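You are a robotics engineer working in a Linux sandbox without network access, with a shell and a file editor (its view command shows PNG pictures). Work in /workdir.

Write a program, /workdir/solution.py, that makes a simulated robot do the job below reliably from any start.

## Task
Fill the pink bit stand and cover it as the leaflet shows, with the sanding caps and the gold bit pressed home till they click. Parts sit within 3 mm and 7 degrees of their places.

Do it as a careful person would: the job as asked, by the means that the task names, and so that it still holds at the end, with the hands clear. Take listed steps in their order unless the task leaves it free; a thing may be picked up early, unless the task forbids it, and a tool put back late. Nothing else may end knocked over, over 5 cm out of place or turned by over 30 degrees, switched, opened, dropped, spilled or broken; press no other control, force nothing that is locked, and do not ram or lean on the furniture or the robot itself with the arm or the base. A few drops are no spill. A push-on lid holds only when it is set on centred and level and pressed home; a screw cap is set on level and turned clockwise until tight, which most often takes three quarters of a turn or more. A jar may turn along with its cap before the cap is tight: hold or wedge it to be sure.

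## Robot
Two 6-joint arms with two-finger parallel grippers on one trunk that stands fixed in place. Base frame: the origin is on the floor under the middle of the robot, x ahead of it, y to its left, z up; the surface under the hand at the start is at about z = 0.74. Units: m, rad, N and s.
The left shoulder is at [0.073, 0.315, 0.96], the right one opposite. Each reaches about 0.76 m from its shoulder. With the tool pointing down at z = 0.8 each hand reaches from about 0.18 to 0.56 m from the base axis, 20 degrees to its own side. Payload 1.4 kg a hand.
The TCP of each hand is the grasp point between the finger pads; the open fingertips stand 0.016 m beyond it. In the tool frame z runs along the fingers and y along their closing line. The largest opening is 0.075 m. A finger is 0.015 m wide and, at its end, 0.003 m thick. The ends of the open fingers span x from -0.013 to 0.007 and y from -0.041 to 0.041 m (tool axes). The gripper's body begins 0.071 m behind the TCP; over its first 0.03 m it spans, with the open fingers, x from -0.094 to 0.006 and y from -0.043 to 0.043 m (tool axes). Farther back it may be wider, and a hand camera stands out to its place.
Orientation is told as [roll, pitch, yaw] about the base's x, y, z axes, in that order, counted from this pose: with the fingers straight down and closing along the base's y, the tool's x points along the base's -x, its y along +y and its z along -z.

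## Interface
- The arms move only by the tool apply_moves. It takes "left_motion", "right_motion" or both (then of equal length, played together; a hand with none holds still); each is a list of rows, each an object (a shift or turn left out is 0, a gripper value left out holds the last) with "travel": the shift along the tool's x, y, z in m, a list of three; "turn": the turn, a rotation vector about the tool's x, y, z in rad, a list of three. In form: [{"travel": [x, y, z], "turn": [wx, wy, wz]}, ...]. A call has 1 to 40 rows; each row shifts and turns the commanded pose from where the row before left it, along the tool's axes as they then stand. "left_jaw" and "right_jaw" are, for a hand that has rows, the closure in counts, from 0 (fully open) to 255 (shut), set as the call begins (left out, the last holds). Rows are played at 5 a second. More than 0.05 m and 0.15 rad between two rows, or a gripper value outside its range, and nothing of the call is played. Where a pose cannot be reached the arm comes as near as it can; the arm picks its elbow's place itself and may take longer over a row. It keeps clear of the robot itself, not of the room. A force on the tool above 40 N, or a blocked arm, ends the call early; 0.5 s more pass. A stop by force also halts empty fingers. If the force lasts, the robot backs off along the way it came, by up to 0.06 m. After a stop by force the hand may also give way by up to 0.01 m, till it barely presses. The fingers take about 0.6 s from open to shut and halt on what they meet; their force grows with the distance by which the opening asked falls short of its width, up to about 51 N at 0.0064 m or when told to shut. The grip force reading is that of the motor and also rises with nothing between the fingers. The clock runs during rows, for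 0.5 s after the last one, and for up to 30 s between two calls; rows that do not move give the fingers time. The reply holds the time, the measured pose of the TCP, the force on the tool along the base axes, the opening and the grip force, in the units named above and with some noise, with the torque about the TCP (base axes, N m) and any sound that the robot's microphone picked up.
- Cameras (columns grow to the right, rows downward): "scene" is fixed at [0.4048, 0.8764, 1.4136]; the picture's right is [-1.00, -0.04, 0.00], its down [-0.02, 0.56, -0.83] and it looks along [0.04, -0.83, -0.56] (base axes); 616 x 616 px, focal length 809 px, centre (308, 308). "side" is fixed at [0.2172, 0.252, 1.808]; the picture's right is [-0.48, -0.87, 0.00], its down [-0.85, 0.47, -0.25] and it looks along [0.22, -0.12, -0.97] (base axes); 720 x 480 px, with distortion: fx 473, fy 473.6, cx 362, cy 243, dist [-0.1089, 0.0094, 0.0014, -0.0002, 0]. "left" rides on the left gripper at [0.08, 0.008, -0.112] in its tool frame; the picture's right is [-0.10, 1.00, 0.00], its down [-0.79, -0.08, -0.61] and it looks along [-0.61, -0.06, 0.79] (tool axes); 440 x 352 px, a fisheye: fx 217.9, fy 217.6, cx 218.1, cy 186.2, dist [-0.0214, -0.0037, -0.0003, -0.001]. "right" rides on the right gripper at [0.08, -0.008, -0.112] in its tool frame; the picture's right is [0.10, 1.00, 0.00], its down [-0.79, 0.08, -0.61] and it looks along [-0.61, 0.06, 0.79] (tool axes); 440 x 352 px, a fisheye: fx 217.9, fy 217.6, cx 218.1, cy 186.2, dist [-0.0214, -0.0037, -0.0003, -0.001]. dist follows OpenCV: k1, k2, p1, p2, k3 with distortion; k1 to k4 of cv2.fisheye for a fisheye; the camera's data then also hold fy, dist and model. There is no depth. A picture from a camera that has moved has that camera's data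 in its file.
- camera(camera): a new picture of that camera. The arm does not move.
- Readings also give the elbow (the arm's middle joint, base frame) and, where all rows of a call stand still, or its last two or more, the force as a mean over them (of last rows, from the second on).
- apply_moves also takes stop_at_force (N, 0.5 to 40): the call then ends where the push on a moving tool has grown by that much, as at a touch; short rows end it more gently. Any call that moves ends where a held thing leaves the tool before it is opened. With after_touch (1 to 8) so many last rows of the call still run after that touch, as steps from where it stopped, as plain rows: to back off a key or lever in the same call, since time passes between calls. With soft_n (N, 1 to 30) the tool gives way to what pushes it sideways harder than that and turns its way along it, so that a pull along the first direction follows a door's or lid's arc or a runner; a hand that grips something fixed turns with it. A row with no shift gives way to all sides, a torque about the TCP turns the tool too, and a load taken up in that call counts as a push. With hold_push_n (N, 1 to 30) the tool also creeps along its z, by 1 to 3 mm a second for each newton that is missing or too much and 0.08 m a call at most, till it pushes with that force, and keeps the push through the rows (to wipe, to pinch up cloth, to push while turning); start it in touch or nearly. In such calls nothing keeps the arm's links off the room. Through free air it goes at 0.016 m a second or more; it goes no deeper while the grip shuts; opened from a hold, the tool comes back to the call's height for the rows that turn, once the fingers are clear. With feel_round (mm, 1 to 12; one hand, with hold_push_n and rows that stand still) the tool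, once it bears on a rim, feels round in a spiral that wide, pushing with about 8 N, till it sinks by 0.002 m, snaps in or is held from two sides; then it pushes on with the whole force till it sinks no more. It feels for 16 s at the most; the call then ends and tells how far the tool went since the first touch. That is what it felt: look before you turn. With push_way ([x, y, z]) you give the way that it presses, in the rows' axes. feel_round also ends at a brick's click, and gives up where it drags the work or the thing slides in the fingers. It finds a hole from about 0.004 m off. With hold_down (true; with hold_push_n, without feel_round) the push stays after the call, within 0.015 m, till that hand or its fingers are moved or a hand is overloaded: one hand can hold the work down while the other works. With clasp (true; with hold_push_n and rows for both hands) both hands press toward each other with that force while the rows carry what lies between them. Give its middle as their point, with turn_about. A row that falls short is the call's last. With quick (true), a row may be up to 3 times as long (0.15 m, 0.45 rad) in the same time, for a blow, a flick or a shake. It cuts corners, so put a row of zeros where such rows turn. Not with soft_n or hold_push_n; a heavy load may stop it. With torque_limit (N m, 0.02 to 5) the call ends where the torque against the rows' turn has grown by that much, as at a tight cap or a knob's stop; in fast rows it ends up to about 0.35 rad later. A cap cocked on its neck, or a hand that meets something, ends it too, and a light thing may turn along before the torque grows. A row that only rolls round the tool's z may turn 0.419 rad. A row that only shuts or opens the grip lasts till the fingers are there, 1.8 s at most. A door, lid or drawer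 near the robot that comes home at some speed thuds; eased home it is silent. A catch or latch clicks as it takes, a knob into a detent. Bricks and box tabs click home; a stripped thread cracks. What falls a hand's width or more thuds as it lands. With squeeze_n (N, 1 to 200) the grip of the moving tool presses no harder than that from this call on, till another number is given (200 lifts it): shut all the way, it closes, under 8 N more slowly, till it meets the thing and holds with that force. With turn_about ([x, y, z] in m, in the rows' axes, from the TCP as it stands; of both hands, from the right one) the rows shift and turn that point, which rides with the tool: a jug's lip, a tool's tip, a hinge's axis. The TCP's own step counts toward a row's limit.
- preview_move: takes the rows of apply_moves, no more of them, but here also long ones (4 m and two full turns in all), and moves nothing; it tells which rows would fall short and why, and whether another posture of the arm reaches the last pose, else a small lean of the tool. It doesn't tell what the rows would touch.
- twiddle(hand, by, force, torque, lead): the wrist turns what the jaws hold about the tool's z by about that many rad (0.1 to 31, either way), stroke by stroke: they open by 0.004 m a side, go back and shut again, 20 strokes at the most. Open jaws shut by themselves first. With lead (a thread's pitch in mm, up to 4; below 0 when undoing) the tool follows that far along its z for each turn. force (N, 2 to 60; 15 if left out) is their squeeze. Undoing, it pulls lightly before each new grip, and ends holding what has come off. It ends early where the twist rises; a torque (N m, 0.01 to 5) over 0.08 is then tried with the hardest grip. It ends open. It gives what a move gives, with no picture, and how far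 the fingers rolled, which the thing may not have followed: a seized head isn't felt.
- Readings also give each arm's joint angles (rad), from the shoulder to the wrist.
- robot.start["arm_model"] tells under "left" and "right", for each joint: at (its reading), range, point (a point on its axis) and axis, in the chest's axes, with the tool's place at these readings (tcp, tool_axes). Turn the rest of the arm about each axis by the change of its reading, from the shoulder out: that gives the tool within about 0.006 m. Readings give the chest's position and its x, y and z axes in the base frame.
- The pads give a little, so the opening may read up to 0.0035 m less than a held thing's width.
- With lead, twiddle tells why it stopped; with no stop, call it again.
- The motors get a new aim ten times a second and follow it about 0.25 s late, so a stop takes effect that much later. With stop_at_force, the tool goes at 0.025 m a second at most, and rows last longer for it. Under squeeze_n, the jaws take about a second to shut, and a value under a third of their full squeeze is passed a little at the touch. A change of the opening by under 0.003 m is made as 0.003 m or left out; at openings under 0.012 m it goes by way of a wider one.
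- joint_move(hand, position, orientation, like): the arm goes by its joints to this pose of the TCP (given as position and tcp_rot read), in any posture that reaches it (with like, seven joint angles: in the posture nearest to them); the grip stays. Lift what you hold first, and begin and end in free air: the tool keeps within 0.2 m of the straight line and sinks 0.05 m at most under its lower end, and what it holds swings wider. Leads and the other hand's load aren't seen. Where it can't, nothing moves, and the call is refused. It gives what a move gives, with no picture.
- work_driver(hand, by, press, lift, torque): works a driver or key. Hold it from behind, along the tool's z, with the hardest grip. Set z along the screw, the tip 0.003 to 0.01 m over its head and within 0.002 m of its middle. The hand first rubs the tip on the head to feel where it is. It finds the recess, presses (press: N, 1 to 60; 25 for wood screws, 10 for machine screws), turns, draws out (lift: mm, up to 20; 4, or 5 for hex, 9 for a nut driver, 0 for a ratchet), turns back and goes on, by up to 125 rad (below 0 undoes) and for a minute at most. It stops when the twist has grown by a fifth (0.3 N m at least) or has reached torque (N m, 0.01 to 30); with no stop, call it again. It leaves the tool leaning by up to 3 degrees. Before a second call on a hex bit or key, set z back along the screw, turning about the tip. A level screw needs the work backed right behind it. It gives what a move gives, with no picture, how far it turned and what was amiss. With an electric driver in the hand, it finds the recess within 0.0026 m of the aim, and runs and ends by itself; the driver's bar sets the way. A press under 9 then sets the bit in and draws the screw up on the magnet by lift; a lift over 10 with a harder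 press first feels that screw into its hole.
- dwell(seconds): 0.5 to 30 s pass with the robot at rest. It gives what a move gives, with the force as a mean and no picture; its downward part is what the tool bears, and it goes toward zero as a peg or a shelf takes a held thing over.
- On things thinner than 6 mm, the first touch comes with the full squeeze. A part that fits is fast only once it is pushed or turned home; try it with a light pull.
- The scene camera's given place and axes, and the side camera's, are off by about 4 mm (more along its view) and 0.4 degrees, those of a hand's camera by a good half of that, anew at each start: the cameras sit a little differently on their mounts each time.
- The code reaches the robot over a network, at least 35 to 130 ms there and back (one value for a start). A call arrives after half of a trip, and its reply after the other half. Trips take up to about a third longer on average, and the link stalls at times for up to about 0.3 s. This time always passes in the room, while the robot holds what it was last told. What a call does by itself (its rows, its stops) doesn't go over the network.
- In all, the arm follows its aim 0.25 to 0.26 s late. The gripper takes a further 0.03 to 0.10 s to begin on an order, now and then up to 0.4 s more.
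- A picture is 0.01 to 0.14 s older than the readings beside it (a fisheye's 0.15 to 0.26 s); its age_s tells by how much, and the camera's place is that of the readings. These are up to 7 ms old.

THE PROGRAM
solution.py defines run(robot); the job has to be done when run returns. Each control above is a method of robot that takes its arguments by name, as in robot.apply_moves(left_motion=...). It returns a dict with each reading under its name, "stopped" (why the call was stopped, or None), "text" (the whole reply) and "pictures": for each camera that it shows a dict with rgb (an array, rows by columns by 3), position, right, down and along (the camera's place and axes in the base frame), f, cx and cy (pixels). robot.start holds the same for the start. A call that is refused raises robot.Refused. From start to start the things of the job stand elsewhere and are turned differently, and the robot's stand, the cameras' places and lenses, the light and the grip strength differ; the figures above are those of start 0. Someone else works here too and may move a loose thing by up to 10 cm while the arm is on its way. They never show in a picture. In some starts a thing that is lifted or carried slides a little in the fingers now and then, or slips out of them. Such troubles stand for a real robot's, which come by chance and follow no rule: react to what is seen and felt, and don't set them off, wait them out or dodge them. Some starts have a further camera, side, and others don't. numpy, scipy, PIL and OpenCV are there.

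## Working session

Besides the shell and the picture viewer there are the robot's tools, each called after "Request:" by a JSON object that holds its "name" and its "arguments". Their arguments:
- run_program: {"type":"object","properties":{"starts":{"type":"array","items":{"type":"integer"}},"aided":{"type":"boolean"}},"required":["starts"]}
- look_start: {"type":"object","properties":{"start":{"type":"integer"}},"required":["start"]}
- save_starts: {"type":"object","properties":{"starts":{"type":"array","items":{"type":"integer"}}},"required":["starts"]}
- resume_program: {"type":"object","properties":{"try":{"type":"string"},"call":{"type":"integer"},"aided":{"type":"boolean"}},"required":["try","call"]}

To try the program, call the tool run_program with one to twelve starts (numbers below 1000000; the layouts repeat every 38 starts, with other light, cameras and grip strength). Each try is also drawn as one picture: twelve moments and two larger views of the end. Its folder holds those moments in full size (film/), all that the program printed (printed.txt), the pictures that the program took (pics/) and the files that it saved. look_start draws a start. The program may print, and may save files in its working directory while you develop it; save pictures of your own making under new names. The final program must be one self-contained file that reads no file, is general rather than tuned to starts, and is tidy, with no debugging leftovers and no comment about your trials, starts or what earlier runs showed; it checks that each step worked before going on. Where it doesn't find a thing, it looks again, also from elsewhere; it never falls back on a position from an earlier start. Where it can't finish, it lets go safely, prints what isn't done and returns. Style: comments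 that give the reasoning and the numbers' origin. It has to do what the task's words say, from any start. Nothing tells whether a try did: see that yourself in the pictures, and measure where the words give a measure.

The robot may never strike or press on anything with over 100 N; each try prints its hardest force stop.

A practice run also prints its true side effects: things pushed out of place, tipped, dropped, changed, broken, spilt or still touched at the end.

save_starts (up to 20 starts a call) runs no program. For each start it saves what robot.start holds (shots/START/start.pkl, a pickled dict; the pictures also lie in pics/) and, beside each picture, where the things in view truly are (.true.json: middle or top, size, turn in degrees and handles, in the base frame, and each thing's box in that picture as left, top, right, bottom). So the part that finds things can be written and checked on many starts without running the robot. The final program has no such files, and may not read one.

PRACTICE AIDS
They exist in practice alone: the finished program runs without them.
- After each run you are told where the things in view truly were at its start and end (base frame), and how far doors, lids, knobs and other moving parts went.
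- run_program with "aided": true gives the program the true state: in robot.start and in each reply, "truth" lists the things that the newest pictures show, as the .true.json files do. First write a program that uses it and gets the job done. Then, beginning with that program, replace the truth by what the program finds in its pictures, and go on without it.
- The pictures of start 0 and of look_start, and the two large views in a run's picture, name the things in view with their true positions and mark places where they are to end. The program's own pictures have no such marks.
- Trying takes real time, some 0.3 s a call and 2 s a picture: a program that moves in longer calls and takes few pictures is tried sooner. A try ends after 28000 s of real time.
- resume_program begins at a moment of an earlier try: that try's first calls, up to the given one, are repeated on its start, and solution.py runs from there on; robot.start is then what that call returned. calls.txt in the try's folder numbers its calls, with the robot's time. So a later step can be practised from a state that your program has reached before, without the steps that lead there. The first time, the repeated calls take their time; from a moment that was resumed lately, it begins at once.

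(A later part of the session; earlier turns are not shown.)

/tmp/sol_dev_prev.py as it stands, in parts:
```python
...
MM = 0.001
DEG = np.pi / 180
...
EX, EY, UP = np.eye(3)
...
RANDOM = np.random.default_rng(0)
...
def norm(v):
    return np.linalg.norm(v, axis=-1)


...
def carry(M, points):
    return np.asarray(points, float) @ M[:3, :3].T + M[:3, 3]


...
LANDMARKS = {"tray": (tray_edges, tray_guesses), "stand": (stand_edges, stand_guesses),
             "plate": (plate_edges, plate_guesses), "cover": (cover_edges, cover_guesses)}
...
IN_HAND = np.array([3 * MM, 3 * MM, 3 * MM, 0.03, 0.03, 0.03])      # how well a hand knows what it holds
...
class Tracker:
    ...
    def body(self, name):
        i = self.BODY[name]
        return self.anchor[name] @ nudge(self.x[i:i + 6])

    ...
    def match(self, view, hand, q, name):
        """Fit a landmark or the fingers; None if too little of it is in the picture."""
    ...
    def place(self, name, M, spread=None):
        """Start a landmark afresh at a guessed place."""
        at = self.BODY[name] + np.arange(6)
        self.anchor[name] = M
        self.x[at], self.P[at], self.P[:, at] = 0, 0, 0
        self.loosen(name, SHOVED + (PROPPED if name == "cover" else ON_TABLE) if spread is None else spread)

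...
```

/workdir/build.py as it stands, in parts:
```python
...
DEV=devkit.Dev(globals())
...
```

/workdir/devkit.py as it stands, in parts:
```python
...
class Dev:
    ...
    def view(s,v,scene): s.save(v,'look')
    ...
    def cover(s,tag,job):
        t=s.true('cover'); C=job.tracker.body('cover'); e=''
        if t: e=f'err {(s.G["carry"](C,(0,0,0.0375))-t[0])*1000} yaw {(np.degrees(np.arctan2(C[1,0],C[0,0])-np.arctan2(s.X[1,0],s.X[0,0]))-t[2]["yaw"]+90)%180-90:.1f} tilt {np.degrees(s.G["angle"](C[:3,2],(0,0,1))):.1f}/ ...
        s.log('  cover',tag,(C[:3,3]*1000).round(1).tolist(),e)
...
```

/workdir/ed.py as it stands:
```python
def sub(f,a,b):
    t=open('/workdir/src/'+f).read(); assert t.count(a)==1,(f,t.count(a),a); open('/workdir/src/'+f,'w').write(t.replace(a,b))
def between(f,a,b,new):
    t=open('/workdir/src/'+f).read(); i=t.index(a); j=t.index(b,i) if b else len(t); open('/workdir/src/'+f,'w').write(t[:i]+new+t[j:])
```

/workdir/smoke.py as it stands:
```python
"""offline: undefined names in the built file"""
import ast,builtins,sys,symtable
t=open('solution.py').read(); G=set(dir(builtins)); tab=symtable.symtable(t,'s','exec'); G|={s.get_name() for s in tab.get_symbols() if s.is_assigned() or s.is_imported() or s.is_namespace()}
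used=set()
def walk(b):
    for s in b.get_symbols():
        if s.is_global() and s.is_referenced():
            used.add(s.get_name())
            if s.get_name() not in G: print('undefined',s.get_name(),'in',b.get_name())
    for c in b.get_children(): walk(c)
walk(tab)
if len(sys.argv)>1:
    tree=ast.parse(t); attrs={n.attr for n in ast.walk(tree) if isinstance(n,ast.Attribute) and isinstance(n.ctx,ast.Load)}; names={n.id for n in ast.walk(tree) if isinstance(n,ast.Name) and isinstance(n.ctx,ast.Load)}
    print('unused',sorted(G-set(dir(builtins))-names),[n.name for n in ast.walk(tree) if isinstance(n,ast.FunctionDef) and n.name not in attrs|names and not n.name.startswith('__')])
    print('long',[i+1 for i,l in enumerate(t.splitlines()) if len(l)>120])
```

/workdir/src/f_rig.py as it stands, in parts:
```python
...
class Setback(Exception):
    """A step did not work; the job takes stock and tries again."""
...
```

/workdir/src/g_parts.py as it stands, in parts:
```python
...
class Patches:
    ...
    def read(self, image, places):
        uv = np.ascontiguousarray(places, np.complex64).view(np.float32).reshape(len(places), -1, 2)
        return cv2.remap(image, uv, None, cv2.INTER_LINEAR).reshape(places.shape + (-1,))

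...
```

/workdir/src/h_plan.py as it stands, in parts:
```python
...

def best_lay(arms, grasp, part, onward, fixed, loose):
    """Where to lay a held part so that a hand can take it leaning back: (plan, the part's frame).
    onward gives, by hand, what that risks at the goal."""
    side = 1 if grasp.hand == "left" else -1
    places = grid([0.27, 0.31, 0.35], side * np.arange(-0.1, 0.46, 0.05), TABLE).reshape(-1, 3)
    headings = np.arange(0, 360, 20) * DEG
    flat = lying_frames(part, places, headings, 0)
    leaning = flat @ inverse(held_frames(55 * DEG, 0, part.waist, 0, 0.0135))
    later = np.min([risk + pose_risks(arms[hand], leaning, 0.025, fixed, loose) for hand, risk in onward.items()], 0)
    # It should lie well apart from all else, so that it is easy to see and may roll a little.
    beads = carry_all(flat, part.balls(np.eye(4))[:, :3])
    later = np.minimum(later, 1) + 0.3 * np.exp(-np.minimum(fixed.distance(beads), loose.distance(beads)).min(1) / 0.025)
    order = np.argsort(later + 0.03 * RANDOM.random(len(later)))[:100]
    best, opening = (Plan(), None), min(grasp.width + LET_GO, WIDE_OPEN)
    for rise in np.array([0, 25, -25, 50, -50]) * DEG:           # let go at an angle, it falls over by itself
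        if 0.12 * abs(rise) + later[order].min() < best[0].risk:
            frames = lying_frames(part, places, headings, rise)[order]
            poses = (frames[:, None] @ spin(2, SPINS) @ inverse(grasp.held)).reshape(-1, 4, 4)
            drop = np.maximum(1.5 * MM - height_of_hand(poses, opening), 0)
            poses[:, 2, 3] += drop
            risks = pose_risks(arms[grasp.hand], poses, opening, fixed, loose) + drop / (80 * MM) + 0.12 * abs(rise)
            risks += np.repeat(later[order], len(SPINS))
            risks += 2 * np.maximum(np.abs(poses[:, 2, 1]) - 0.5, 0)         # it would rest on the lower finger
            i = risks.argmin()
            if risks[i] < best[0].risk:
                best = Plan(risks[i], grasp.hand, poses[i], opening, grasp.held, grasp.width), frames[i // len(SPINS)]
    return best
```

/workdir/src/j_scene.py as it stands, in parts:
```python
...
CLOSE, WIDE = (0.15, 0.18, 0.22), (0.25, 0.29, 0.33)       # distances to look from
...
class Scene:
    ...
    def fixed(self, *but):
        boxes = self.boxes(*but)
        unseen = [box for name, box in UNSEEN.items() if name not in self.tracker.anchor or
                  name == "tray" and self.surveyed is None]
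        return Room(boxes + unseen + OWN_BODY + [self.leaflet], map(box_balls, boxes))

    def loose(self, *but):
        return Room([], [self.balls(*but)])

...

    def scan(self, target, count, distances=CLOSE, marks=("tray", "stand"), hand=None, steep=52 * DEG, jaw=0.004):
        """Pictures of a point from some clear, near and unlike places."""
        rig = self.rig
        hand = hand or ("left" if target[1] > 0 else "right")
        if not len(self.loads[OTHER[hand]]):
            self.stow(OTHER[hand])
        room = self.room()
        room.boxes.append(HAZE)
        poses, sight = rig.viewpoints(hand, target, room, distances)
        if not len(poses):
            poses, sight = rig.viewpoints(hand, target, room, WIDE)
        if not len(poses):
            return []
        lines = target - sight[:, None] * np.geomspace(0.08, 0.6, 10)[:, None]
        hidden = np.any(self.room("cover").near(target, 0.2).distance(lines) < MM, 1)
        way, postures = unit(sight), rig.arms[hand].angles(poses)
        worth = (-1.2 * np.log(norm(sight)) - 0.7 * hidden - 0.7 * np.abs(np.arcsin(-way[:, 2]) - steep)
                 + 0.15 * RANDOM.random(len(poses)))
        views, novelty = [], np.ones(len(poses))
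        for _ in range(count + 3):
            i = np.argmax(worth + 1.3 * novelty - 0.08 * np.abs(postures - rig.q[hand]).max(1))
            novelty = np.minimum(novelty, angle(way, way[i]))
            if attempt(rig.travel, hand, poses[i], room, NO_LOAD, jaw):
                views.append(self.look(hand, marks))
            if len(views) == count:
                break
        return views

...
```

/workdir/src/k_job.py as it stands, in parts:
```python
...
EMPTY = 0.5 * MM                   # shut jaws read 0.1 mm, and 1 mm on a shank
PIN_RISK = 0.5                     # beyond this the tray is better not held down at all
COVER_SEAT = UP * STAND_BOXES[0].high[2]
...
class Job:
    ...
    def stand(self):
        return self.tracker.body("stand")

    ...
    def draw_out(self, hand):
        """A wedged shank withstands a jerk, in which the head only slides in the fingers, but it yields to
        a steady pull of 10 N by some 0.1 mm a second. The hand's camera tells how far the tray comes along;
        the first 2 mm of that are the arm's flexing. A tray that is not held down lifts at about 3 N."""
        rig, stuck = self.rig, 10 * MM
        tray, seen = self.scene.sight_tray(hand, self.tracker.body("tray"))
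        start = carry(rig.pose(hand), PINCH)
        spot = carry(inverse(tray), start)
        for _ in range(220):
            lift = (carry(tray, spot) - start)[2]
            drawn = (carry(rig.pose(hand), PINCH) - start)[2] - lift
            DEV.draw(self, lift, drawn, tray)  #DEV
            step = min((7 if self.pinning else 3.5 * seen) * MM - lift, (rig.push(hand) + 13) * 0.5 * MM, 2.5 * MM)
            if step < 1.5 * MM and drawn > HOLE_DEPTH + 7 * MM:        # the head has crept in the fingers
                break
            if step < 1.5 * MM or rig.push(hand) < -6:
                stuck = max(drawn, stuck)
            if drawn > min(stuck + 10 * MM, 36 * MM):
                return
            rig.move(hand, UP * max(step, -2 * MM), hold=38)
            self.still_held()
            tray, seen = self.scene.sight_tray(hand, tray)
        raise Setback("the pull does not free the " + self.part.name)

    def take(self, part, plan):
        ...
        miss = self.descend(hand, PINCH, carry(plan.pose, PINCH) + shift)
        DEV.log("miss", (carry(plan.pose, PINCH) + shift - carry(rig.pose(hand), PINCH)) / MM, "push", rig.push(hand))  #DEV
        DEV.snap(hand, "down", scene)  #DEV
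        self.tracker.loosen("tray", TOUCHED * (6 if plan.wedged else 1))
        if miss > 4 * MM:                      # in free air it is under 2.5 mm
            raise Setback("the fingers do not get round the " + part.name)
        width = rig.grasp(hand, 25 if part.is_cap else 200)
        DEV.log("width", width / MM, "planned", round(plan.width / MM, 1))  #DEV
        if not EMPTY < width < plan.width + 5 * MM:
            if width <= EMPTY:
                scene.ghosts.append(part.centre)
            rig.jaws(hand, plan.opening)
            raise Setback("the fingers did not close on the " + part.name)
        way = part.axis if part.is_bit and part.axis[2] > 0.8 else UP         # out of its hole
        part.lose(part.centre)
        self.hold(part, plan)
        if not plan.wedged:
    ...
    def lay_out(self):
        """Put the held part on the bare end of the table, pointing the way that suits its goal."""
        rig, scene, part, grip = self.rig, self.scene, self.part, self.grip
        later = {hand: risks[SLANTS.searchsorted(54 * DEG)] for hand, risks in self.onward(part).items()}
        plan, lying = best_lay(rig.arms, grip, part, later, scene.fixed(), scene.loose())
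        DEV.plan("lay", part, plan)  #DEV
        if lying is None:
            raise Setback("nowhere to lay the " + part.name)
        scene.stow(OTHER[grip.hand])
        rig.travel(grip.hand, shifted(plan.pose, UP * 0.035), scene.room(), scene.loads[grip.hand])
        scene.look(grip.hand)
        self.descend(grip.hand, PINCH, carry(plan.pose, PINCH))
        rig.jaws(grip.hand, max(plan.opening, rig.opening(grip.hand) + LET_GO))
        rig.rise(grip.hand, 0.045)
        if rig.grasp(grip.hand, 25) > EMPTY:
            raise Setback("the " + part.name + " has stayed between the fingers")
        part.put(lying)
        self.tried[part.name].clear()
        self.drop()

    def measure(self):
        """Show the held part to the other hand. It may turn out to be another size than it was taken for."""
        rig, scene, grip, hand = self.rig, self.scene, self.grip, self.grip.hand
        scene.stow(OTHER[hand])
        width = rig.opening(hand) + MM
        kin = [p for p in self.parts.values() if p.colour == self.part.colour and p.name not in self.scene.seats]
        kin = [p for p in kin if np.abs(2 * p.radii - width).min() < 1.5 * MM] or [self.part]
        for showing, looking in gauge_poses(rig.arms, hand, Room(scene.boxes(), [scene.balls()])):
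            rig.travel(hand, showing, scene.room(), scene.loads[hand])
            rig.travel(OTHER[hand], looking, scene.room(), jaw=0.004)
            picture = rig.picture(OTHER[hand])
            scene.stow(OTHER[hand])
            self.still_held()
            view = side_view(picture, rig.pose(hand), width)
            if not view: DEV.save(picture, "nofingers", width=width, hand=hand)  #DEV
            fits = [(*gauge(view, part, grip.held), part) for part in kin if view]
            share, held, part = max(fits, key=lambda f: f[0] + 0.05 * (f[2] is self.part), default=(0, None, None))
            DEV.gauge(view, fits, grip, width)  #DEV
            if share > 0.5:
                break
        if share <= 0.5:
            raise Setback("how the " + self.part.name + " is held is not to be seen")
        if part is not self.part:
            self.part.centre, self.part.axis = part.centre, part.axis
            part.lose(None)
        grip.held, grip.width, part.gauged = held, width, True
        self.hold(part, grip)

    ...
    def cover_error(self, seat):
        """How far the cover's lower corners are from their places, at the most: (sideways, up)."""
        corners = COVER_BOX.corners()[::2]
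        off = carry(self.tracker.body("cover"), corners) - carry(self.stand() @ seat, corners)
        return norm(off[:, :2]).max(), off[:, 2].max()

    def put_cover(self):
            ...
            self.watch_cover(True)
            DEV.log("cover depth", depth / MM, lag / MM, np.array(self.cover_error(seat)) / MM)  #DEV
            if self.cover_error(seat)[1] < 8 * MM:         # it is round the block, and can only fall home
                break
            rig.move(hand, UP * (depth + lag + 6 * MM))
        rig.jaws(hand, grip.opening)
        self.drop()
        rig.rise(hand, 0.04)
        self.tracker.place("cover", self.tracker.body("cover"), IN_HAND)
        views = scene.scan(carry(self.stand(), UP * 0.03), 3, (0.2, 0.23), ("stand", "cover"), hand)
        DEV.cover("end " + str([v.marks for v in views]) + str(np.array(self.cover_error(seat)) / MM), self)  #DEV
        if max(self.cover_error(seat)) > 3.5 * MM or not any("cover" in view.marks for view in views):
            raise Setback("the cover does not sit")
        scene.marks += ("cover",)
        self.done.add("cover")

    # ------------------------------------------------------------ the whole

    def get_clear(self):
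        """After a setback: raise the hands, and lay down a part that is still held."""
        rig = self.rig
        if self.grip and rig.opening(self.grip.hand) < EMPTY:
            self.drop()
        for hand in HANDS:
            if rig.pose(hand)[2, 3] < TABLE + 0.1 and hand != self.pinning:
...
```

View /workdir/view/a.png

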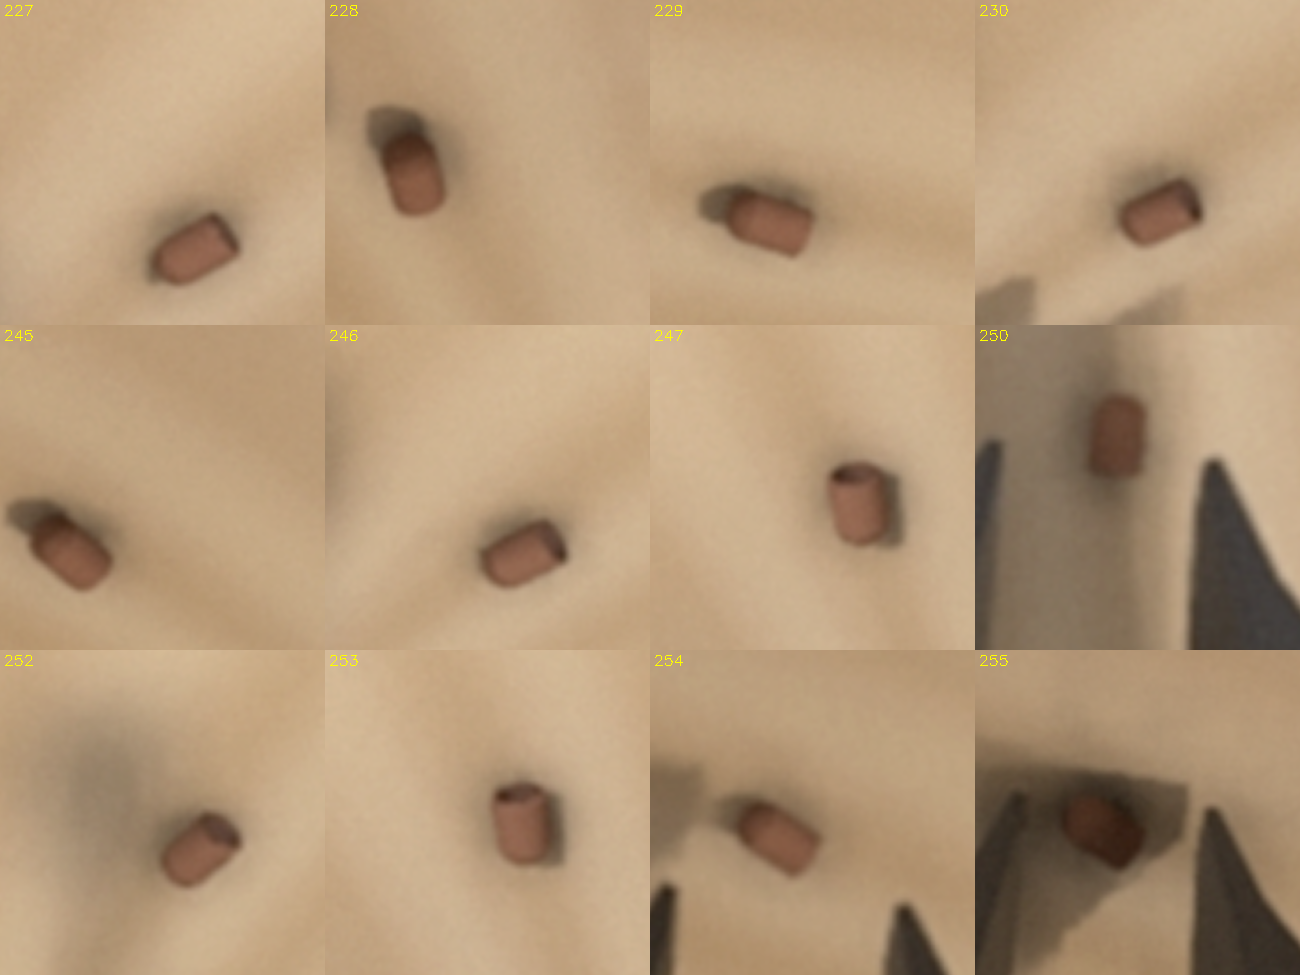

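View /workdir/view/b.png

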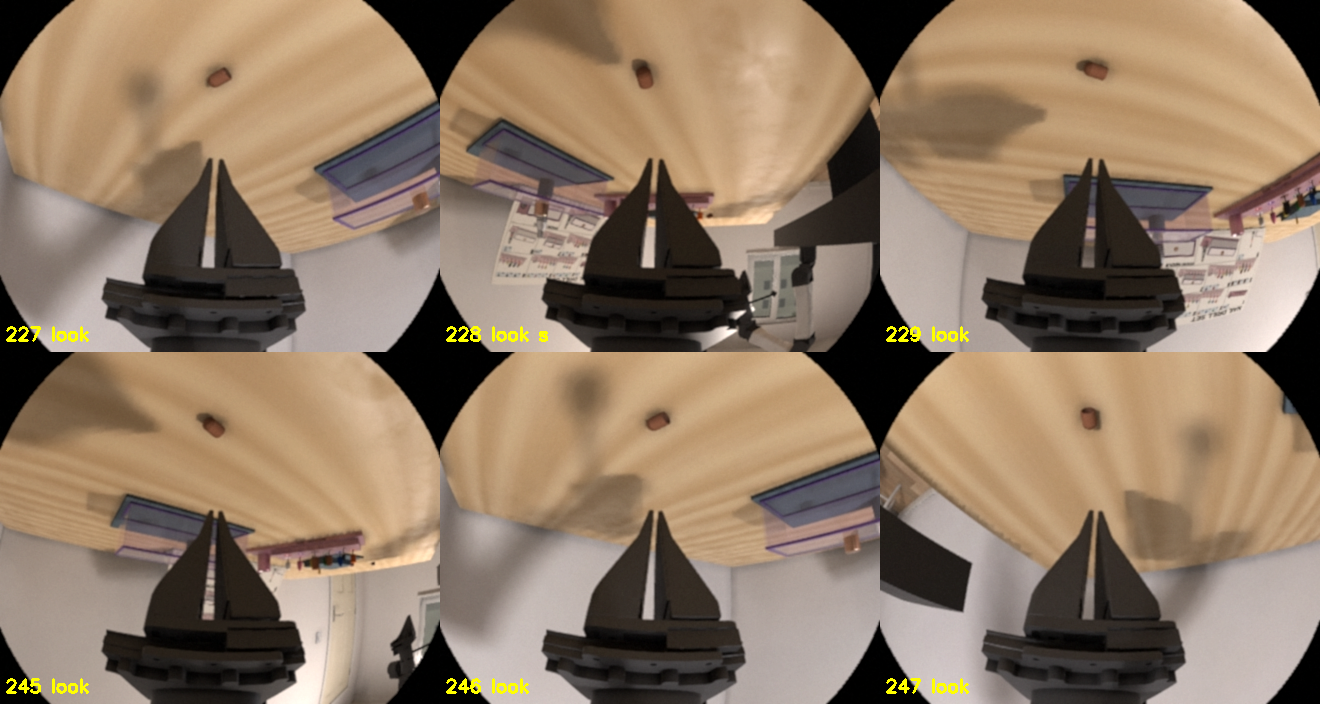

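```bash
cd /workdir; cat > t_laid.py <<'E'
import re,sys,glob,numpy as np
for d in sorted(glob.glob('runs/04[34]_start*')):
    try: L=open(d+'/log.txt').read().splitlines()
    except: continue
    views=[];name=None;out=[]
    for l in L:
        if l.startswith('====='): views=[]; name=re.sub(r' \d+ t .*','',l[6:])
        m=re.match(r'\s*\[v\d+ look (\w) (\w*) call',l)
        if m: views.append(m.group(1)+':'+m.group(2))
        m=re.match(r'\s*fit (.*) m([\d.]+) \[(\d+), (-?\d+), (\d+)\].*err \[(.*)\]',l)
        if m and m.group(1)==name and int(m.group(3))<365:
            print(d[5:],name,m.group(2),m.group(3),m.group(4),'err',m.group(6),views[-3:])
E
python t_laid.py | cut -c1-150
```

```text
044_start10 orange 0.83 350 450 err -0.9 -1.3 -0.6 ['l:', 'l:st', 'l:t']
044_start10 yellow 0.72 350 447 err -1.6 -1.9  1.1 ['l:t', 'l:t', 'l:']
044_start10 pink 0.63 349 448 err  1.6 -2.8 -0.1 ['l:', 'l:t', 'l:t']
044_start10 medium mandrel 0.70 349 452 err -0.5  1.1 -0.6 ['l:', 'l:t', 'l:t']
044_start10 large mandrel 0.67 346 452 err  1.2  0.2 -0.8 ['l:', 'l:t', 'l:']
044_start10 small cap 0.60 348 452 err  0.2  0.8 -0.2 ['l:t', 'l:', 'l:']
044_start10 medium cap 0.57 349 451 err -0.2  0.9  0.3 ['l:t', 'l:', 'l:t']
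044_start12 orange 0.69 350 452 err -4.4 -0.7 -0.  ['l:s', 'l:', 'l:']
044_start12 orange 0.70 308 400 err -4.3 -0.4 -0.1 ['l:s', 'l:', 'l:']
044_start12 orange 0.75 309 400 err -3.1 -0.6  0.1 ['l:', 'l:', 'l:s']
044_start12 orange 0.61 308 398 err -4.3 -2.5 -0.6 ['l:', 'l:t', 'l:']
044_start12 orange 0.71 309 400 err -3.6 -0.2 -0.  ['l:', 'l:ts', 'l:st']
044_start12 orange 0.81 349 -100 err  1.2 -2.6  1.7 ['r:st', 'r:', 'r:st']
044_start12 orange 0.74 349 -98 err  1.6 -2.  -0.  ['r:st', 'r:', 'r:st']
044_start12 orange 0.77 347 -101 err  1.6 -2.4  0.8 ['r:st', 'r:', 'r:st']
044_start12 orange 0.70 348 -98 err  1.2 -2.8 -0.  ['r:st', 'r:s', 'r:s']
044_start12 pink 0.81 331 -120 err -0.4 -1.9 -0.  ['r:st', 'r:ts', 'r:s']
044_start12 pink 0.82 331 -120 err  0.  -1.8  0.  ['r:st', 'r:', 'r:st']
044_start12 pink 0.76 351 -395 err  0.8 -4.5 -0.  ['r:', 'r:', 'r:']
044_start12 pink 0.81 351 -394 err  0.8 -3.5 -0.  ['r:', 'r:', 'r:']
044_start12 pink 0.72 350 -347 err  1.7 -1.1 -0.1 ['r:', 'r:', 'r:']
044_start12 pink 0.71 345 -367 err  2.  -1.9  0.3 ['r:', 'r:', 'r:']
044_start12 pink 0.76 355 -402 err  4.1 -5.5  0.  ['r:t', 'r:', 'r:']
044_start12 pink 0.75 350 -400 err  2.4 -6.4 -0.1 ['r:', 'r:', 'r:']
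044_start12 pink 0.41 350 -397 err  3.5 -4.4 -0.2 ['r:', 'r:s', 'r:t']
044_start13 orange 0.72 349 451 err -3.3 -0.  -0.  ['l:', 'l:t', 'l:t']
044_start13 blue 0.75 350 449 err -2.5 -0.9 -0.  ['l:t', 'l:', 'l:']
044_start13 green 0.66 348 448 err -4.2 -4.9 -0.2 ['l:t', 'l:', 'l:ts']
044_start13 yellow 0.77 347 450 err -4.2  0.   0.  ['l:', 'l:t', 'l:']
044_start13 medium mandrel 0.72 350 448 err -3.6 -0.1 -0.2 ['l:t', 'l:t', 'l:']
044_start13 large mandrel 0.61 350 451 err -4.7 -0.7 -0.1 ['l:t', 'l:', 'l:']
044_start13 small cap 0.61 349 451 err -3.9 -1.3 -0.1 ['l:t', 'l:', 'l:']
044_start13 red 0.70 348 401 err -6.  -1.1  0.4 ['l:', 'l:t', 'l:t']
044_start14 blue 0.65 349 450 err -4.9 -3.   0.  ['l:', 'l:ts', 'l:t']
044_start14 orange 0.69 308 300 err -2.7 -0.4  0.1 ['l:st', 'l:t', 'l:']
044_start14 green 0.73 349 451 err -3.5 -1.2 -0.2 ['l:', 'l:ts', 'l:t']
044_start14 yellow 0.72 351 449 err -4.4  0.4  0.8 ['l:t', 'l:', 'l:t']
044_start14 pink 0.78 351 452 err -4.1 -0.6 -0.2 ['l:', 'l:t', 'l:']
044_start14 large mandrel 0.63 349 450 err -4.4  0.8 -1.2 ['l:', 'l:t', 'l:']
044_start14 small cap 0.46 352 -350 err  5.4 -3.9  3.7 ['r:', 'r:s', 'r:']
044_start14 small cap 0.30 349 -344 err  1.9  1.4 11.2 ['r:', 'l:ts', 'l:t']
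044_start14 small cap 0.33 346 -347 err -1.8 -2.1  2.3 ['r:t', 'r:', 'r:']
044_start14 small cap 0.32 347 -343 err -0.5 -0.6  5.4 ['r:', 'l:t', 'l:ts']
044_start14 small cap 0.30 363 -348 err  8.5 -4.8  3.7 ['r:', 'r:', 'r:t']
044_start14 small cap 0.33 360 -349 err  4.6 -3.4  2.3 ['r:', 'l:ts', 'l:t']
044_start14 small cap 0.37 354 -404 err  2.6 -4.3  6.6 ['r:s', 'r:', 'r:']
044_start14 purple 0.63 350 449 err -3.  -0.7 -0.2 ['l:', 'l:t', 'l:t']
044_start14 red 0.67 350 400 err -3.5 -1.3  0.8 ['l:', 'l:t', 'l:t']
044_start16 orange 0.76 352 452 err 2.6 1.9 0.7 ['l:', 'l:t', 'l:t']
044_start16 blue 0.75 350 449 err  2.8  1.6 -0.3 ['l:', 'l:t', 'l:t']
044_start16 green 0.87 349 400 err  2.6  1.4 -0.9 ['l:t', 'l:', 'l:t']
044_start16 pink 0.78 348 450 err 2.2 2.7 0.  ['l:t', 'l:', 'l:t']
044_start16 small cap 0.66 350 449 err  3.4  1.7 -0.2 ['l:t', 'l:', 'l:t']
044_start16 red 0.69 348 399 err 3.4 0.9 0.6 ['l:t', 'l:t', 'l:']
044_start17 orange 0.74 349 453 err -0.2  2.7  0.6 ['l:t', 'l:', 'l:']
044_start17 blue 0.69 351 454 err  2.9  3.9 -0.  ['l:', 'l:', 'l:t']
044_start17 green 0.81 309 301 err  2.2  0.6 -0.1 ['l:t', 'l:t', 'l:st']
044_start17 pink 0.84 308 148 err  2.7  0.4 -0.  ['l:s', 'l:t', 'l:ts']
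044_start17 yellow 0.70 308 -99 err  0.7 -0.2 -0.  ['r:st', 'r:s', 'r:s']
044_start17 large mandrel 0.70 314 304 err  4.4  3.7 -0.7 ['l:ts', 'l:t', 'l:']
044_start17 small cap 0.57 328 228 err  3.5  2.6 -0.2 ['l:ts', 'l:t', 'l:t']
044_start17 medium cap 0.57 309 -48 err -0.4  2.3  0.3 ['r:ts', 'r:s', 'r:st']
044_start17 medium cap 0.58 350 -448 err -0.1  4.   0.3 ['r:', 'r:', 'r:']
044_start17 medium cap 0.61 351 -449 err -0.   2.6  0.3 ['r:', 'r:', 'r:']
044_start2 orange 0.78 350 399 err -2.1 -1.9  0.  ['l:t', 'l:t', 'l:']
044_start2 medium mandrel 0.63 351 404 err -0.2  0.3 -1.6 ['l:t', 'l:', 'l:t']
044_start2 large mandrel 0.70 350 449 err -0.5 -0.4 -1.8 ['l:', 'l:t', 'l:']
044_start2 small cap 0.61 350 444 err -1.8  1.  -0.2 ['l:', 'l:t', 'l:']
044_start2 medium cap 0.61 349 400 err -1.7  1.  -0.6 ['l:ts', 'l:', 'l:t']
044_start2 medium cap 0.61 352 450 err -1.1 -0.7 -0.7 ['l:t', 'l:', 'l:t']
044_start23 blue 0.70 350 449 err -3.1 -1.  -0.  ['l:', 'l:t', 'l:t']
044_start23 green 0.76 359 283 err -2.  -0.   0.1 ['l:t', 'l:t', 'l:']
044_start23 yellow 0.61 310 -451 err 1.5 0.6 0.6 ['r:', 'r:', 'r:']
044_start23 pink 0.77 349 450 err -3.8 -0.5  0.  ['l:t', 'l:t', 'l:']
044_start23 medium mandrel 0.61 348 451 err -4.2 -0.1 -0.3 ['l:', 'l:t', 'l:']
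044_start23 large mandrel 0.36 168 168 err -363.8  -75.6   33.3 ['l:t', 'l:t', 'l:t']
044_start23 large mandrel 0.48 146 -242 err -395.  -508.5   18.2 ['r:s', 'r:t', 'r:ts']
044_start23 large mandrel 0.46 143 195 err -386.   -49.3   10.  ['l:t', 'l:t', 'l:t']
044_start23 medium cap 0.62 350 449 err -2.9  1.1 -0.7 ['l:t', 'l:', 'l:t']
044_start28 orange 0.73 350 451 err -3.6  1.1  0.3 ['l:', 'l:t', 'l:t']
044_start28 yellow 0.69 351 447 err -3.3  0.3 -0.1 ['l:', 'l:t', 'l:']
044_start28 white 0.66 309 -151 err -0.6 -0.7 -0.1 ['r:st', 'r:s', 'r:s']
044_start28 medium mandrel 0.72 308 -151 err -1.6  0.6 -0.3 ['r:s', 'r:st', 'r:st']
044_start28 purple 0.77 350 451 err -3.4 -0.8  0.5 ['l:', 'l:t', 'l:t']
044_start28 red 0.57 342 398 err -3.6 -2.8 -0.3 ['l:t', 'l:', 'l:']
044_start3 yellow 0.77 349 449 err  4.7 -2.3 -0.3 ['l:', 'l:t', 'l:t']
044_start3 small cap 0.68 349 452 err  3.4 -0.8 -0.1 ['l:', 'l:t', 'l:']
044_start3 small cap 0.61 349 450 err  3.2 -1.8 -0.1 ['l:', 'l:', 'l:t']
044_start3 purple 0.73 350 399 err  3.5 -1.4  0.2 ['l:t', 'l:', 'l:']
044_start35 orange 0.84 308 136 err  0.7 -0.3 -0.2 ['l:s', 'l:s', 'l:s']
044_start35 green 0.83 312 449 err -1.5 -2.1 -0.3 ['l:', 'l:t', 'l:']
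044_start35 yellow 0.77 311 450 err -1.6 -0.5 -0.8 ['l:', 'l:t', 'l:']
044_start35 pink 0.68 258 55 err -0.5 -0.7  0.1 ['l:s', 'l:', 'l:s']
044_start35 pink 0.80 258 55 err -1.1 -1.7 -0.1 ['l:', 'l:s', 'l:s']
044_start35 pink 0.81 351 -455 err -0.9 -3.8 -0.  ['r:t', 'r:', 'r:']
044_start35 pink 0.71 351 -454 err -1.1 -3.6  0.2 ['r:', 'r:', 'r:']
044_start35 large mandrel 0.72 350 448 err -0.2 -0.9 -1.9 ['l:', 'l:t', 'l:t']
044_start35 small cap 0.65 349 450 err -0.4  0.1 -0.2 ['l:', 'l:t', 'l:t']
044_start35 purple 0.75 351 398 err -1.4 -0.7  0.5 ['l:t', 'l:t', 'l:']
044_start5 orange 0.76 351 452 err -3.9 -0.1 -0.1 ['l:', 'l:t', 'l:t']
044_start5 blue 0.48 311 -349 err  1.4 -1.3  0.1 ['r:', 'r:', 'r:']
044_start5 green 0.76 350 450 err -4.5 -1.5  0.1 ['l:', 'l:t', 'l:t']
044_start5 yellow 0.85 351 400 err -1.4  0.2 -1.2 ['l:t', 'l:', 'l:t']
044_start5 large mandrel 0.69 351 449 err -3.7  0.2 -1.4 ['l:t', 'l:', 'l:']
044_start5 small cap 0.61 355 443 err -3.1  0.4  0.  ['l:t', 'l:', 'l:']
```

```bash
cd /workdir; cat src/d_track.py; sed -n 1,60p devkit.py
```

```text
from c_marks import *


# ---------------------------------------------------------------- calibration on the job
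# The motors' readings miss the fingertips by more than a hole is wide, and differently in each
# posture. So every picture of a hand is matched to the stand, the tray and the hand's own fingers,
# and one Kalman filter learns from that where the landmarks are and how each arm is truly built.

SLACK = 1.2e-3                     # rad of play in each joint ...
SLACK_TRAVEL = 0.15                # ... which is new after the joint has turned this far
LANDMARKS = {"tray": (tray_edges, tray_guesses), "stand": (stand_edges, stand_guesses),
             "plate": (plate_edges, plate_guesses), "cover": (cover_edges, cover_guesses)}
ON_TABLE = np.array([0, 0, 0.3 * MM, 2e-3, 2e-3, 0])      # a landmark lies flat, but for this
PROPPED = np.array([0, 0, 3 * MM, 0.06, 0.03, 0])         # the cover need not
IN_HAND = np.array([3 * MM, 3 * MM, 3 * MM, 0.03, 0.03, 0.03])      # how well a hand knows what it holds
SHOVED = np.array([0.01, 0.01, 0, 0, 0, 0.08])            # how well a footprint gives its place
TOUCHED = SHOVED / 30                                     # how far a landmark may go when it is touched


class Match:
    """A body fitted to its edges in a view whose pose is given in the body's frame, within a spread."""

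    def __init__(self, view, edges, spread):
        uv, normal = edges.in_picture(view)
        seen = view.shows(uv)
        J = pixel_slopes(view, edges.point[seen], normal[seen])
        doubt = np.sqrt(np.percentile(np.sum(J @ spread * J, 1), 90))          # in pixels
        first = np.zeros(6)
        if doubt > 1.5:
            shift, _ = best_shift(view, edges, int(min(3.5 * doubt, 40)))
            first = np.linalg.solve(np.linalg.inv(spread) + J.T @ J / 4, J.T @ normal[seen] @ shift / 4)
        motion, self.spread, agreeing = register(view, edges, spread, first, np.clip(2 * doubt, 4, 9))
        self.seen = inverse(view.pose) @ motion                               # its frame in the camera's
        # 22 is the 0.1 % point of chi-square with six degrees of freedom. In a wide search a mere
        # corner of a body fits in many places.
        self.likely = twist(motion) @ np.linalg.solve(spread, twist(motion)) < 22 and (doubt < 6 or seen.mean() > 0.55)
        # Long edges agree however far a body has slid along them, so its x and y are counted apart.
        telling = (1 - edges.tangent[:, :2] ** 2) * view.shows(view.project(carry(motion, edges.point)))[:, None]
        self.support = np.min(agreeing @ telling)
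        self.share = np.min((agreeing @ telling + 1) / (telling.sum(0) + 3))


class Tracker:
    ARM = {"left": 0, "right": 54}        # 48 errors of the build, then the 6 joints' play
    BODY = {name: 108 + 6 * k for k, name in enumerate(LANDMARKS)}

    def __init__(self):
        self.arms = {hand: Arm(hand) for hand in HANDS}
        self.anchor = {}                  # for each landmark found, the frame its motion counts from
        # The sizes are those that the robot's description gives: millimetres and some degrees.
        build = np.tile([3 * MM] * 3 + [0.015] * 3, (8, 1))
        build[0] = 0.02
        build[range(6), 3 + np.array(JOINT_AXES)] = 0.05
        build[7] = [2.2 * MM] * 3 + [4e-3] * 3
        self.build = build.ravel()
        arm = np.r_[self.build, [SLACK] * 6]
        self.P = np.diag(np.r_[arm, arm, np.zeros(6 * len(LANDMARKS))] ** 2)
        self.x = np.zeros(len(self.P))

    def body(self, name):
        i = self.BODY[name]
        return self.anchor[name] @ nudge(self.x[i:i + 6])

    def camera(self, hand, q):
        return self.arms[hand].pose(q) @ self.arms[hand].true_mount

    def apply(self, step):
        self.x += step
        for hand, i in self.ARM.items():
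            errors = self.x[i:i + 48].reshape(8, 6).copy()
            errors[range(6), 3 + np.array(JOINT_AXES)] += self.x[i + 48:i + 54]
            self.arms[hand].set_errors(errors)

    def joints_turned(self, hand, turns):
        at = self.ARM[hand] + 48 + np.arange(6)
        kept = np.exp(-np.abs(turns) / SLACK_TRAVEL)
        self.P[at] *= kept[:, None]
        self.P[:, at] *= kept
        self.P[at, at] += (1 - kept ** 2) * SLACK ** 2
        self.x[at] *= kept
        self.apply(0)

    def loosen(self, name, spread):
        at = self.BODY[name] + np.arange(6)
        self.P[at, at] += np.square(spread)

    def slopes(self, hand, q, name):
        """A landmark's frame (for None: the hand's own), and how it seems to move for the hand's
        camera with each unknown."""
        arm, i = self.arms[hand], self.ARM[hand]
        frames = arm.chain(q, arm.true_links)
        frames.append(frames[-1] @ arm.true_mount)
        M = self.body(name) if name else frames[6]
        G = np.zeros((6, len(self.x)))
        into = -np.kron(np.eye(2), M[:3, :3].T)
        for k in range(8) if name else [7]:
            G[:, i + 6 * k:i + 6 * k + 6] = into @ twist_slopes(frames[k], M[:3, 3])
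        G[:, i + 48:i + 54] = G[:, i + 6 * np.arange(6) + 3 + np.array(JOINT_AXES)]
        if name:
            G[:, self.BODY[name]:self.BODY[name] + 6] = np.eye(6)
        return M, G

    def prominence(self, view, name):
        """How large a known landmark shows in a picture."""
        if name not in self.anchor:
            return 0
        local = view.seen_from(self.body(name))
        points = LANDMARKS[name][0](local.eye).point
        return np.mean(local.shows(local.project(points)) * local.scale(points))

    def match(self, view, hand, q, name):
        """Fit a landmark or the fingers; None if too little of it is in the picture."""
        M, G = self.slopes(hand, q, name)
        view.pose = self.camera(hand, q)
        local = view.seen_from(M)
        edges = LANDMARKS[name][0](local.eye) if name else finger_edges()
        if local.shows(local.project(edges.point)).sum() >= 25:
            return Match(local, edges, G @ self.P @ G.T)

    def learn(self, hand, q, name, match):
        """Move all unknowns so that the body lies before the camera as it was fitted."""
        for _ in range(2):
            M, G = self.slopes(hand, q, name)
            S = G @ self.P @ G.T
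            gain = np.linalg.solve(S, G @ self.P).T
            self.apply(gain @ twist(inverse(M) @ self.camera(hand, q) @ match.seen))
        self.P -= gain @ (S - match.spread) @ gain.T
        self.P = (self.P + self.P.T) / 2

    def place(self, name, M, spread=None):
        """Start a landmark afresh at a guessed place."""
        at = self.BODY[name] + np.arange(6)
        self.anchor[name] = M
        self.x[at], self.P[at], self.P[:, at] = 0, 0, 0
        self.loosen(name, SHOVED + (PROPPED if name == "cover" else ON_TABLE) if spread is None else spread)

    def explanations(self, view, hand, q, name):
        """Copies of the filter, in growing order of what they suppose has happened."""
        if name in self.anchor:
            yield [copy.deepcopy(self)]
            trial = copy.deepcopy(self)                  # the arm is off more than usual, or a nudge
            at = self.ARM[hand] + 48 + np.arange(6)
            trial.P[at, at] += (5 * SLACK) ** 2
            at = self.ARM[hand] + np.arange(48)
            trial.P[at, at] += (0.1 * self.build) ** 2
            trial.loosen(name, SHOVED / 4)
            yield [trial]
        view.pose = self.camera(hand, q)                 # not found yet, or carried off
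        guesses = LANDMARKS[name][1](view)
        trials = [copy.deepcopy(self) for _ in guesses]
        for trial, M in zip(trials, guesses):
            trial.place(name, M)
        yield trials

    def follow(self, view, hand, q, name):
        """Learn from one landmark in one picture. Returns whether it showed."""
        before = 0
        for trials in self.explanations(view, hand, q, name):
            fits = [(match, trial) for trial in trials if (match := trial.match(view, hand, q, name))]
            if not fits:
                break
            match, trial = max(fits, key=lambda fit: fit[0].support)
            afresh = not np.array_equal(trial.anchor[name], self.anchor.get(name))
            # In the right place some 0.5 to 0.85 of the edges agree, and in a wrong one under 0.4.
            enough = match.share > max(0.5, before + 0.2) and match.support > 14 if afresh else match.share > 0.42
            before = max(before, match.share * match.likely)
            if match.likely and enough:
                first = not self.anchor
                self.anchor, self.x, self.P = trial.anchor, trial.x, trial.P
                self.learn(hand, q, name, match)
                if first:
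                    self.tie_world(name)
                return True
        return False

    def tie_world(self, name):
        """Let the world's frame be the first landmark's, so that what has been found stays put while
        the arms are still being learnt."""
        at = self.BODY[name] + np.array([0, 1, 5])
        self.P -= self.P[:, at] @ np.linalg.solve(self.P[np.ix_(at, at)] + 1e-10 * np.eye(3), self.P[at])

    def see_fingers(self, view, hand, q):
        match = self.match(view, hand, q, None)
        if match and match.share > 0.55:
            self.learn(hand, q, None, match)
"""dev only: logging object DEV, given the solution's globals"""
import os,pickle,time,copy,traceback,numpy as np,cv2
np.set_printoptions(precision=1,suppress=True,linewidth=200)
def key(n): return n.replace(' polisher','').replace(' brush bit','').replace(' felt bit','').replace('sanding ','').replace('drill ','').replace('clear dust ','').replace('bit ','')
class Spy:
    def __init__(s,robot,D): s.r=robot; s.D=D; s.Refused=robot.Refused; s.start=robot.start; s.n=0; s.note(robot.start)
    def note(s,r):
        if r.get('time_s',0)>s.D.cap: s.D.log('!!!!! SETBACK DEV CAP'); raise SystemExit
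        for t in r.get('truth',[]): s.D.T[key(t['name'])]=t; s.D.Tn[key(t['name'])]=s.n
        odd=[l for l in r.get('text','').splitlines() if l.startswith(('heard','stopped'))]
        if 'out of reach' in r.get('text',''): s.D.log('   <<<',[l[:400] for l in r['text'].splitlines() if 'reach' in l])
        if odd or r.get('stopped'): s.D.log('   <<',s.n,odd,r.get('stopped'))
        return r
    def camera(s,camera): s.n+=1; return s.note(s.r.camera(camera=camera))
    def apply_moves(s,**k): s.n+=1; return s.note(s.r.apply_moves(**k))
    def dwell(s,**k): s.n+=1; return s.note(s.r.dwell(**k))
class Dev:
    def __init__(s,G):
        s.cap=4200; s.G=G; s.f=open('log.txt','a'); s.T={}; s.Tn={}; s.k=0; s.X=None; s.job=None; os.makedirs('views',exist_ok=True)
        s.start=int(os.getcwd().split('start')[-1]) if 'start' in os.getcwd() else -1
    def wrap(s,robot): s.spy=Spy(robot,s); s.T0=dict(s.T); return s.spy
    def log(s,*a):
        a=[round(float(x),2) if isinstance(x,(float,np.floating)) else x for x in a]
        print(*a,file=s.f,flush=True)
    def save(s,v,tag,**extra):
        rig=s.job.rig; d=dict(v.__dict__); d.pop('rgb'); d['shared']={}; d['raw']=cv2.imencode('.png',v.raw)[1]; d['free']=cv2.imencode('.png',v.free)[1]
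        d.update(gain=rig.gain[v.camera].copy(),poses={h:rig.pose(h) for h in rig.q},openings={h:rig.opening(h) for h in rig.q},bodies={n:rig.tracker.body(n) for n in rig.tracker.anchor},
                 tag=tag,truth=dict(s.T),X=s.world(),call=s.spy.n,parts={n:(p.centre,p.axis) for n,p in s.job.parts.items()},**extra)
        s.k+=1; pickle.dump(d,open(f'views/{s.k:03d}.pkl','wb')); s.log(f'  [v{s.k} {tag} {v.camera[0]} {"".join(m[0] for m in v.marks)} call {s.spy.n}]')
    def view(s,v,scene): s.save(v,'look')
    def snap(s,hand,tag,scene): s.save(s.job.rig.picture(hand),tag)
    def world(s):
        G=s.G; T=s.job.tracker
        if 'stand' in s.T and 'stand' in T.anchor and (s.X is None or s.k<16):
            st=s.T['stand']; S=T.body('stand')
            c=[G['flat_frame'](*st['centre'][:2],st['yaw']*G['DEG']+k*np.pi)@G['frame'](None,(-0.0243,0,0)) for k in (0,1)]
            St=min(c,key=lambda M:G['gap'](M,S)[1]); s.X=G['flat_frame'](S[0,3],S[1,3],np.arctan2(S[1,0],S[0,0]))@G['inverse'](St)
        return s.X
    def true(s,name):
        if name not in s.T or s.world() is None: return None
        t=s.T[name]; y=np.radians(t['yaw']+90); tl=np.radians(t['tilt'])
        return s.G['carry'](s.X,t['centre']),s.X[:3,:3]@np.array([np.cos(y)*np.sin(tl),np.sin(y)*np.sin(tl),np.cos(tl)]),t
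    def fit(s,part,fit,scene):
        t=s.true(part.name); e=''
        if t: e=f'err {(part.point(part.length/2)-t[0])*1000} tilt {t[2]["tilt"]}'
        s.log('  fit',part.name,f'm{fit.merit:.2f}',(part.centre*1000).round().astype(int).tolist(),part.axis.round(2).tolist(),e)
    def plan(s,tag,part,p):
        if p.pose is None: return s.log(tag,part.name,'none')
        s.log(tag,part.name,p.hand,f'risk {p.risk:.2f} slant {s.G["slant_of"](p.held)*57.3:.0f} w {p.width*1000:.1f} open {p.opening*1000:.0f} z',p.pose[:3,2].round(2).tolist(),'foot',p.held[:3,3]*1000,'h',s.G['height_of_hand'](p.pose[None],p.opening)*1000)
    def gauge(s,view,fits,grip,width):
        if view is None: return s.log('  gauge: no fingers')
        s.save(view,'gauge',expected=grip.held,width=width,fits=[(a,M,p.name) for a,M,p in fits])
        for a,M,p in fits: s.log('  gauge',p.name,round(a,2),'foot shift',(M[:3,3]-grip.held[:3,3])*1000,'swing',round((s.G['slant_of'](M)-s.G['slant_of'](grip.held))*57.3))
    def truth(s,part,job,foot): return ''
    def cover(s,tag,job):
        t=s.true('cover'); C=job.tracker.body('cover'); e=''
        if t: e=f'err {(s.G["carry"](C,(0,0,0.0375))-t[0])*1000} yaw {(np.degrees(np.arctan2(C[1,0],C[0,0])-np.arctan2(s.X[1,0],s.X[0,0]))-t[2]["yaw"]+90)%180-90:.1f} tilt {np.degrees(s.G["angle"](C[:3,2],(0,0,1))):.1f}/{t[2]["tilt"]}'
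        s.log('  cover',tag,(C[:3,3]*1000).round(1).tolist(),e)
    def draw(s,job,ahead,drawn,tray):
        rig=job.rig; h=job.grip.hand; t=s.T.get(job.part.name,{}); G=s.G
```

```bash
cd /workdir; cat > /tmp/e1.py <<'E'
from ed import *
sub('k_job.py','PIN_RISK = 0.5  ','PIN_RISK = 0.75 ')
sub('k_job.py','''            lift = (carry(tray, spot) - start)[2]
''','''            if not seen and not self.pinning:
                raise Setback("the loose tray is out of sight")
            lift = (carry(tray, spot) - start)[2]
''')
sub('k_job.py','step = min((7 if self.pinning else 3.5 * seen) * MM - lift,','step = min((7 if self.pinning else 3.5) * MM - lift,')
sub('k_job.py','if not EMPTY < width < plan.width + 5 * MM:','if not EMPTY < width < plan.width + 4.4 * MM:          # the next size is 3 mm wider')
sub('k_job.py','''        kin = [p for p in kin if np.abs(2 * p.radii - width).min() < 1.5 * MM] or [self.part]
''','''        kin = [p for p in kin if p.radius - 0.6 * MM < width / 2 < max(p.radius, p.collar) + MM] or [self.part]
''')
sub('k_job.py','''        plan, lying = best_lay(rig.arms, grip, part, later, scene.fixed(), scene.loose())
''','''        marks = np.array([self.tracker.body(name)[:3, 3] for name in ("tray", "stand")])
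        plan, lying = best_lay(rig.arms, grip, part, later, scene.fixed(), scene.loose(), marks)
''')
sub('h_plan.py','def best_lay(arms, grasp, part, onward, fixed, loose):','def best_lay(arms, grasp, part, onward, fixed, loose, marks):')
sub('h_plan.py','''    order = np.argsort(later + 0.03 * RANDOM.random(len(later)))[:100]
''','''    # But far from the landmarks, a camera's place is known only to some 5 mm.
    later += 0.8 * np.maximum(norm(flat[:, None, :3, 3] - marks).min(1) - 0.25, 0)
    order = np.argsort(later + 0.03 * RANDOM.random(len(later)))[:100]
''')
sub('j_scene.py','''    def scan(self, target, count, distances=CLOSE, marks=("tray", "stand"), hand=None, steep=52 * DEG, jaw=0.004):
        """Pictures of a point from some clear, near and unlike places."""
        rig = self.rig
''','''    def scan(self, target, count, distances=CLOSE, marks=None, hand=None, steep=52 * DEG, jaw=0.004):
        """Pictures of a point from some clear, near and unlike places."""
        rig = self.rig
        marks = marks or (list(LANDMARKS) if target[1] < -0.2 else ("tray", "stand"))
''')
between('k_job.py','''        self.tracker.place("cover", self.tracker.body("cover"), IN_HAND)
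        views = scene.scan(carry(self.stand(), UP * 0.03), 3''','''    # ------------------------------------------------------------ the whole''','''        if not any(self.cover_sits(seat, hand) for _ in range(2)):
            raise Setback("the cover does not sit")
        scene.marks += ("cover",)
        self.done.add("cover")

    def cover_sits(self, seat, hand):
        self.tracker.place("cover", self.tracker.body("cover"), IN_HAND)
        views = self.scene.scan(carry(self.stand(), UP * 0.03), 3, (0.2, 0.23), ("stand", "cover"), hand)
        DEV.cover("end " + str([v.marks for v in views]) + str(np.array(self.cover_error(seat)) / MM), self)  #DEV
        return max(self.cover_error(seat)) < 3.5 * MM and any("cover" in view.marks for view in views)

''')
E
cat ed.py; python /tmp/e1.py; python smoke.py; grep -n "cover_sits" -B6 -A8 src/k_job.py | sed -n 1,50p; cat build.py
```

```text
def sub(f,a,b):
    t=open('/workdir/src/'+f).read(); assert t.count(a)==1,(f,t.count(a),a); open('/workdir/src/'+f,'w').write(t.replace(a,b))
def between(f,a,b,new):
    t=open('/workdir/src/'+f).read(); i=t.index(a); j=t.index(b,i) if b else len(t); open('/workdir/src/'+f,'w').write(t[:i]+new+t[j:])
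540-            if self.cover_error(seat)[1] < 8 * MM:         # it is round the block, and can only fall home
541-                break
542-            rig.move(hand, UP * (depth + lag + 6 * MM))
543-        rig.jaws(hand, grip.opening)
544-        self.drop()
545-        rig.rise(hand, 0.04)
546:        if not any(self.cover_sits(seat, hand) for _ in range(2)):
547-            raise Setback("the cover does not sit")
548-        scene.marks += ("cover",)
549-        self.done.add("cover")
550-
551:    def cover_sits(self, seat, hand):
552-        self.tracker.place("cover", self.tracker.body("cover"), IN_HAND)
553-        views = self.scene.scan(carry(self.stand(), UP * 0.03), 3, (0.2, 0.23), ("stand", "cover"), hand)
554-        DEV.cover("end " + str([v.marks for v in views]) + str(np.array(self.cover_error(seat)) / MM), self)  #DEV
555-        return max(self.cover_error(seat)) < 3.5 * MM and any("cover" in view.marks for view in views)
556-
557-    # ------------------------------------------------------------ the whole
558-
559-    def get_clear(self):
import sys,glob,re
mode=sys.argv[1]; text=''
for f in sorted(glob.glob('/workdir/src/[a-z]_*.py')):
    t=open(f).read(); t=re.sub(r'^from [a-z]_\w+ import \*\n','',t,flags=re.M); text+=t
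text=re.sub(r'\n{4,}','\n\n\n',text)
if mode=='final':
    text=''.join(l for l in text.splitlines(True) if '#DEV' not in l); assert 'DEV' not in text
else:
    text+='''

import sys; sys.path.insert(0,'/workdir')
import devkit,traceback,time
DEV=devkit.Dev(globals())
_run=run
def run(robot):
    t0=time.process_time()
    try: _run(DEV.wrap(robot))
    except SystemExit: pass
    except Exception: DEV.log(traceback.format_exc()); print(traceback.format_exc()[-200:])
    print('t',round(DEV.job.rig.reply['time_s']),'cpu',round(time.process_time()-t0),'calls',DEV.spy.n,'views',DEV.k)
'''+''.join(a+'\n' for a in sys.argv[2:])
open('/workdir/solution.py','w').write(text); compile(text,'s','exec'); print(len(text.splitlines()),'lines')
```

```bash
cd /workdir; python build.py dev
```

```text
2886 lines
```

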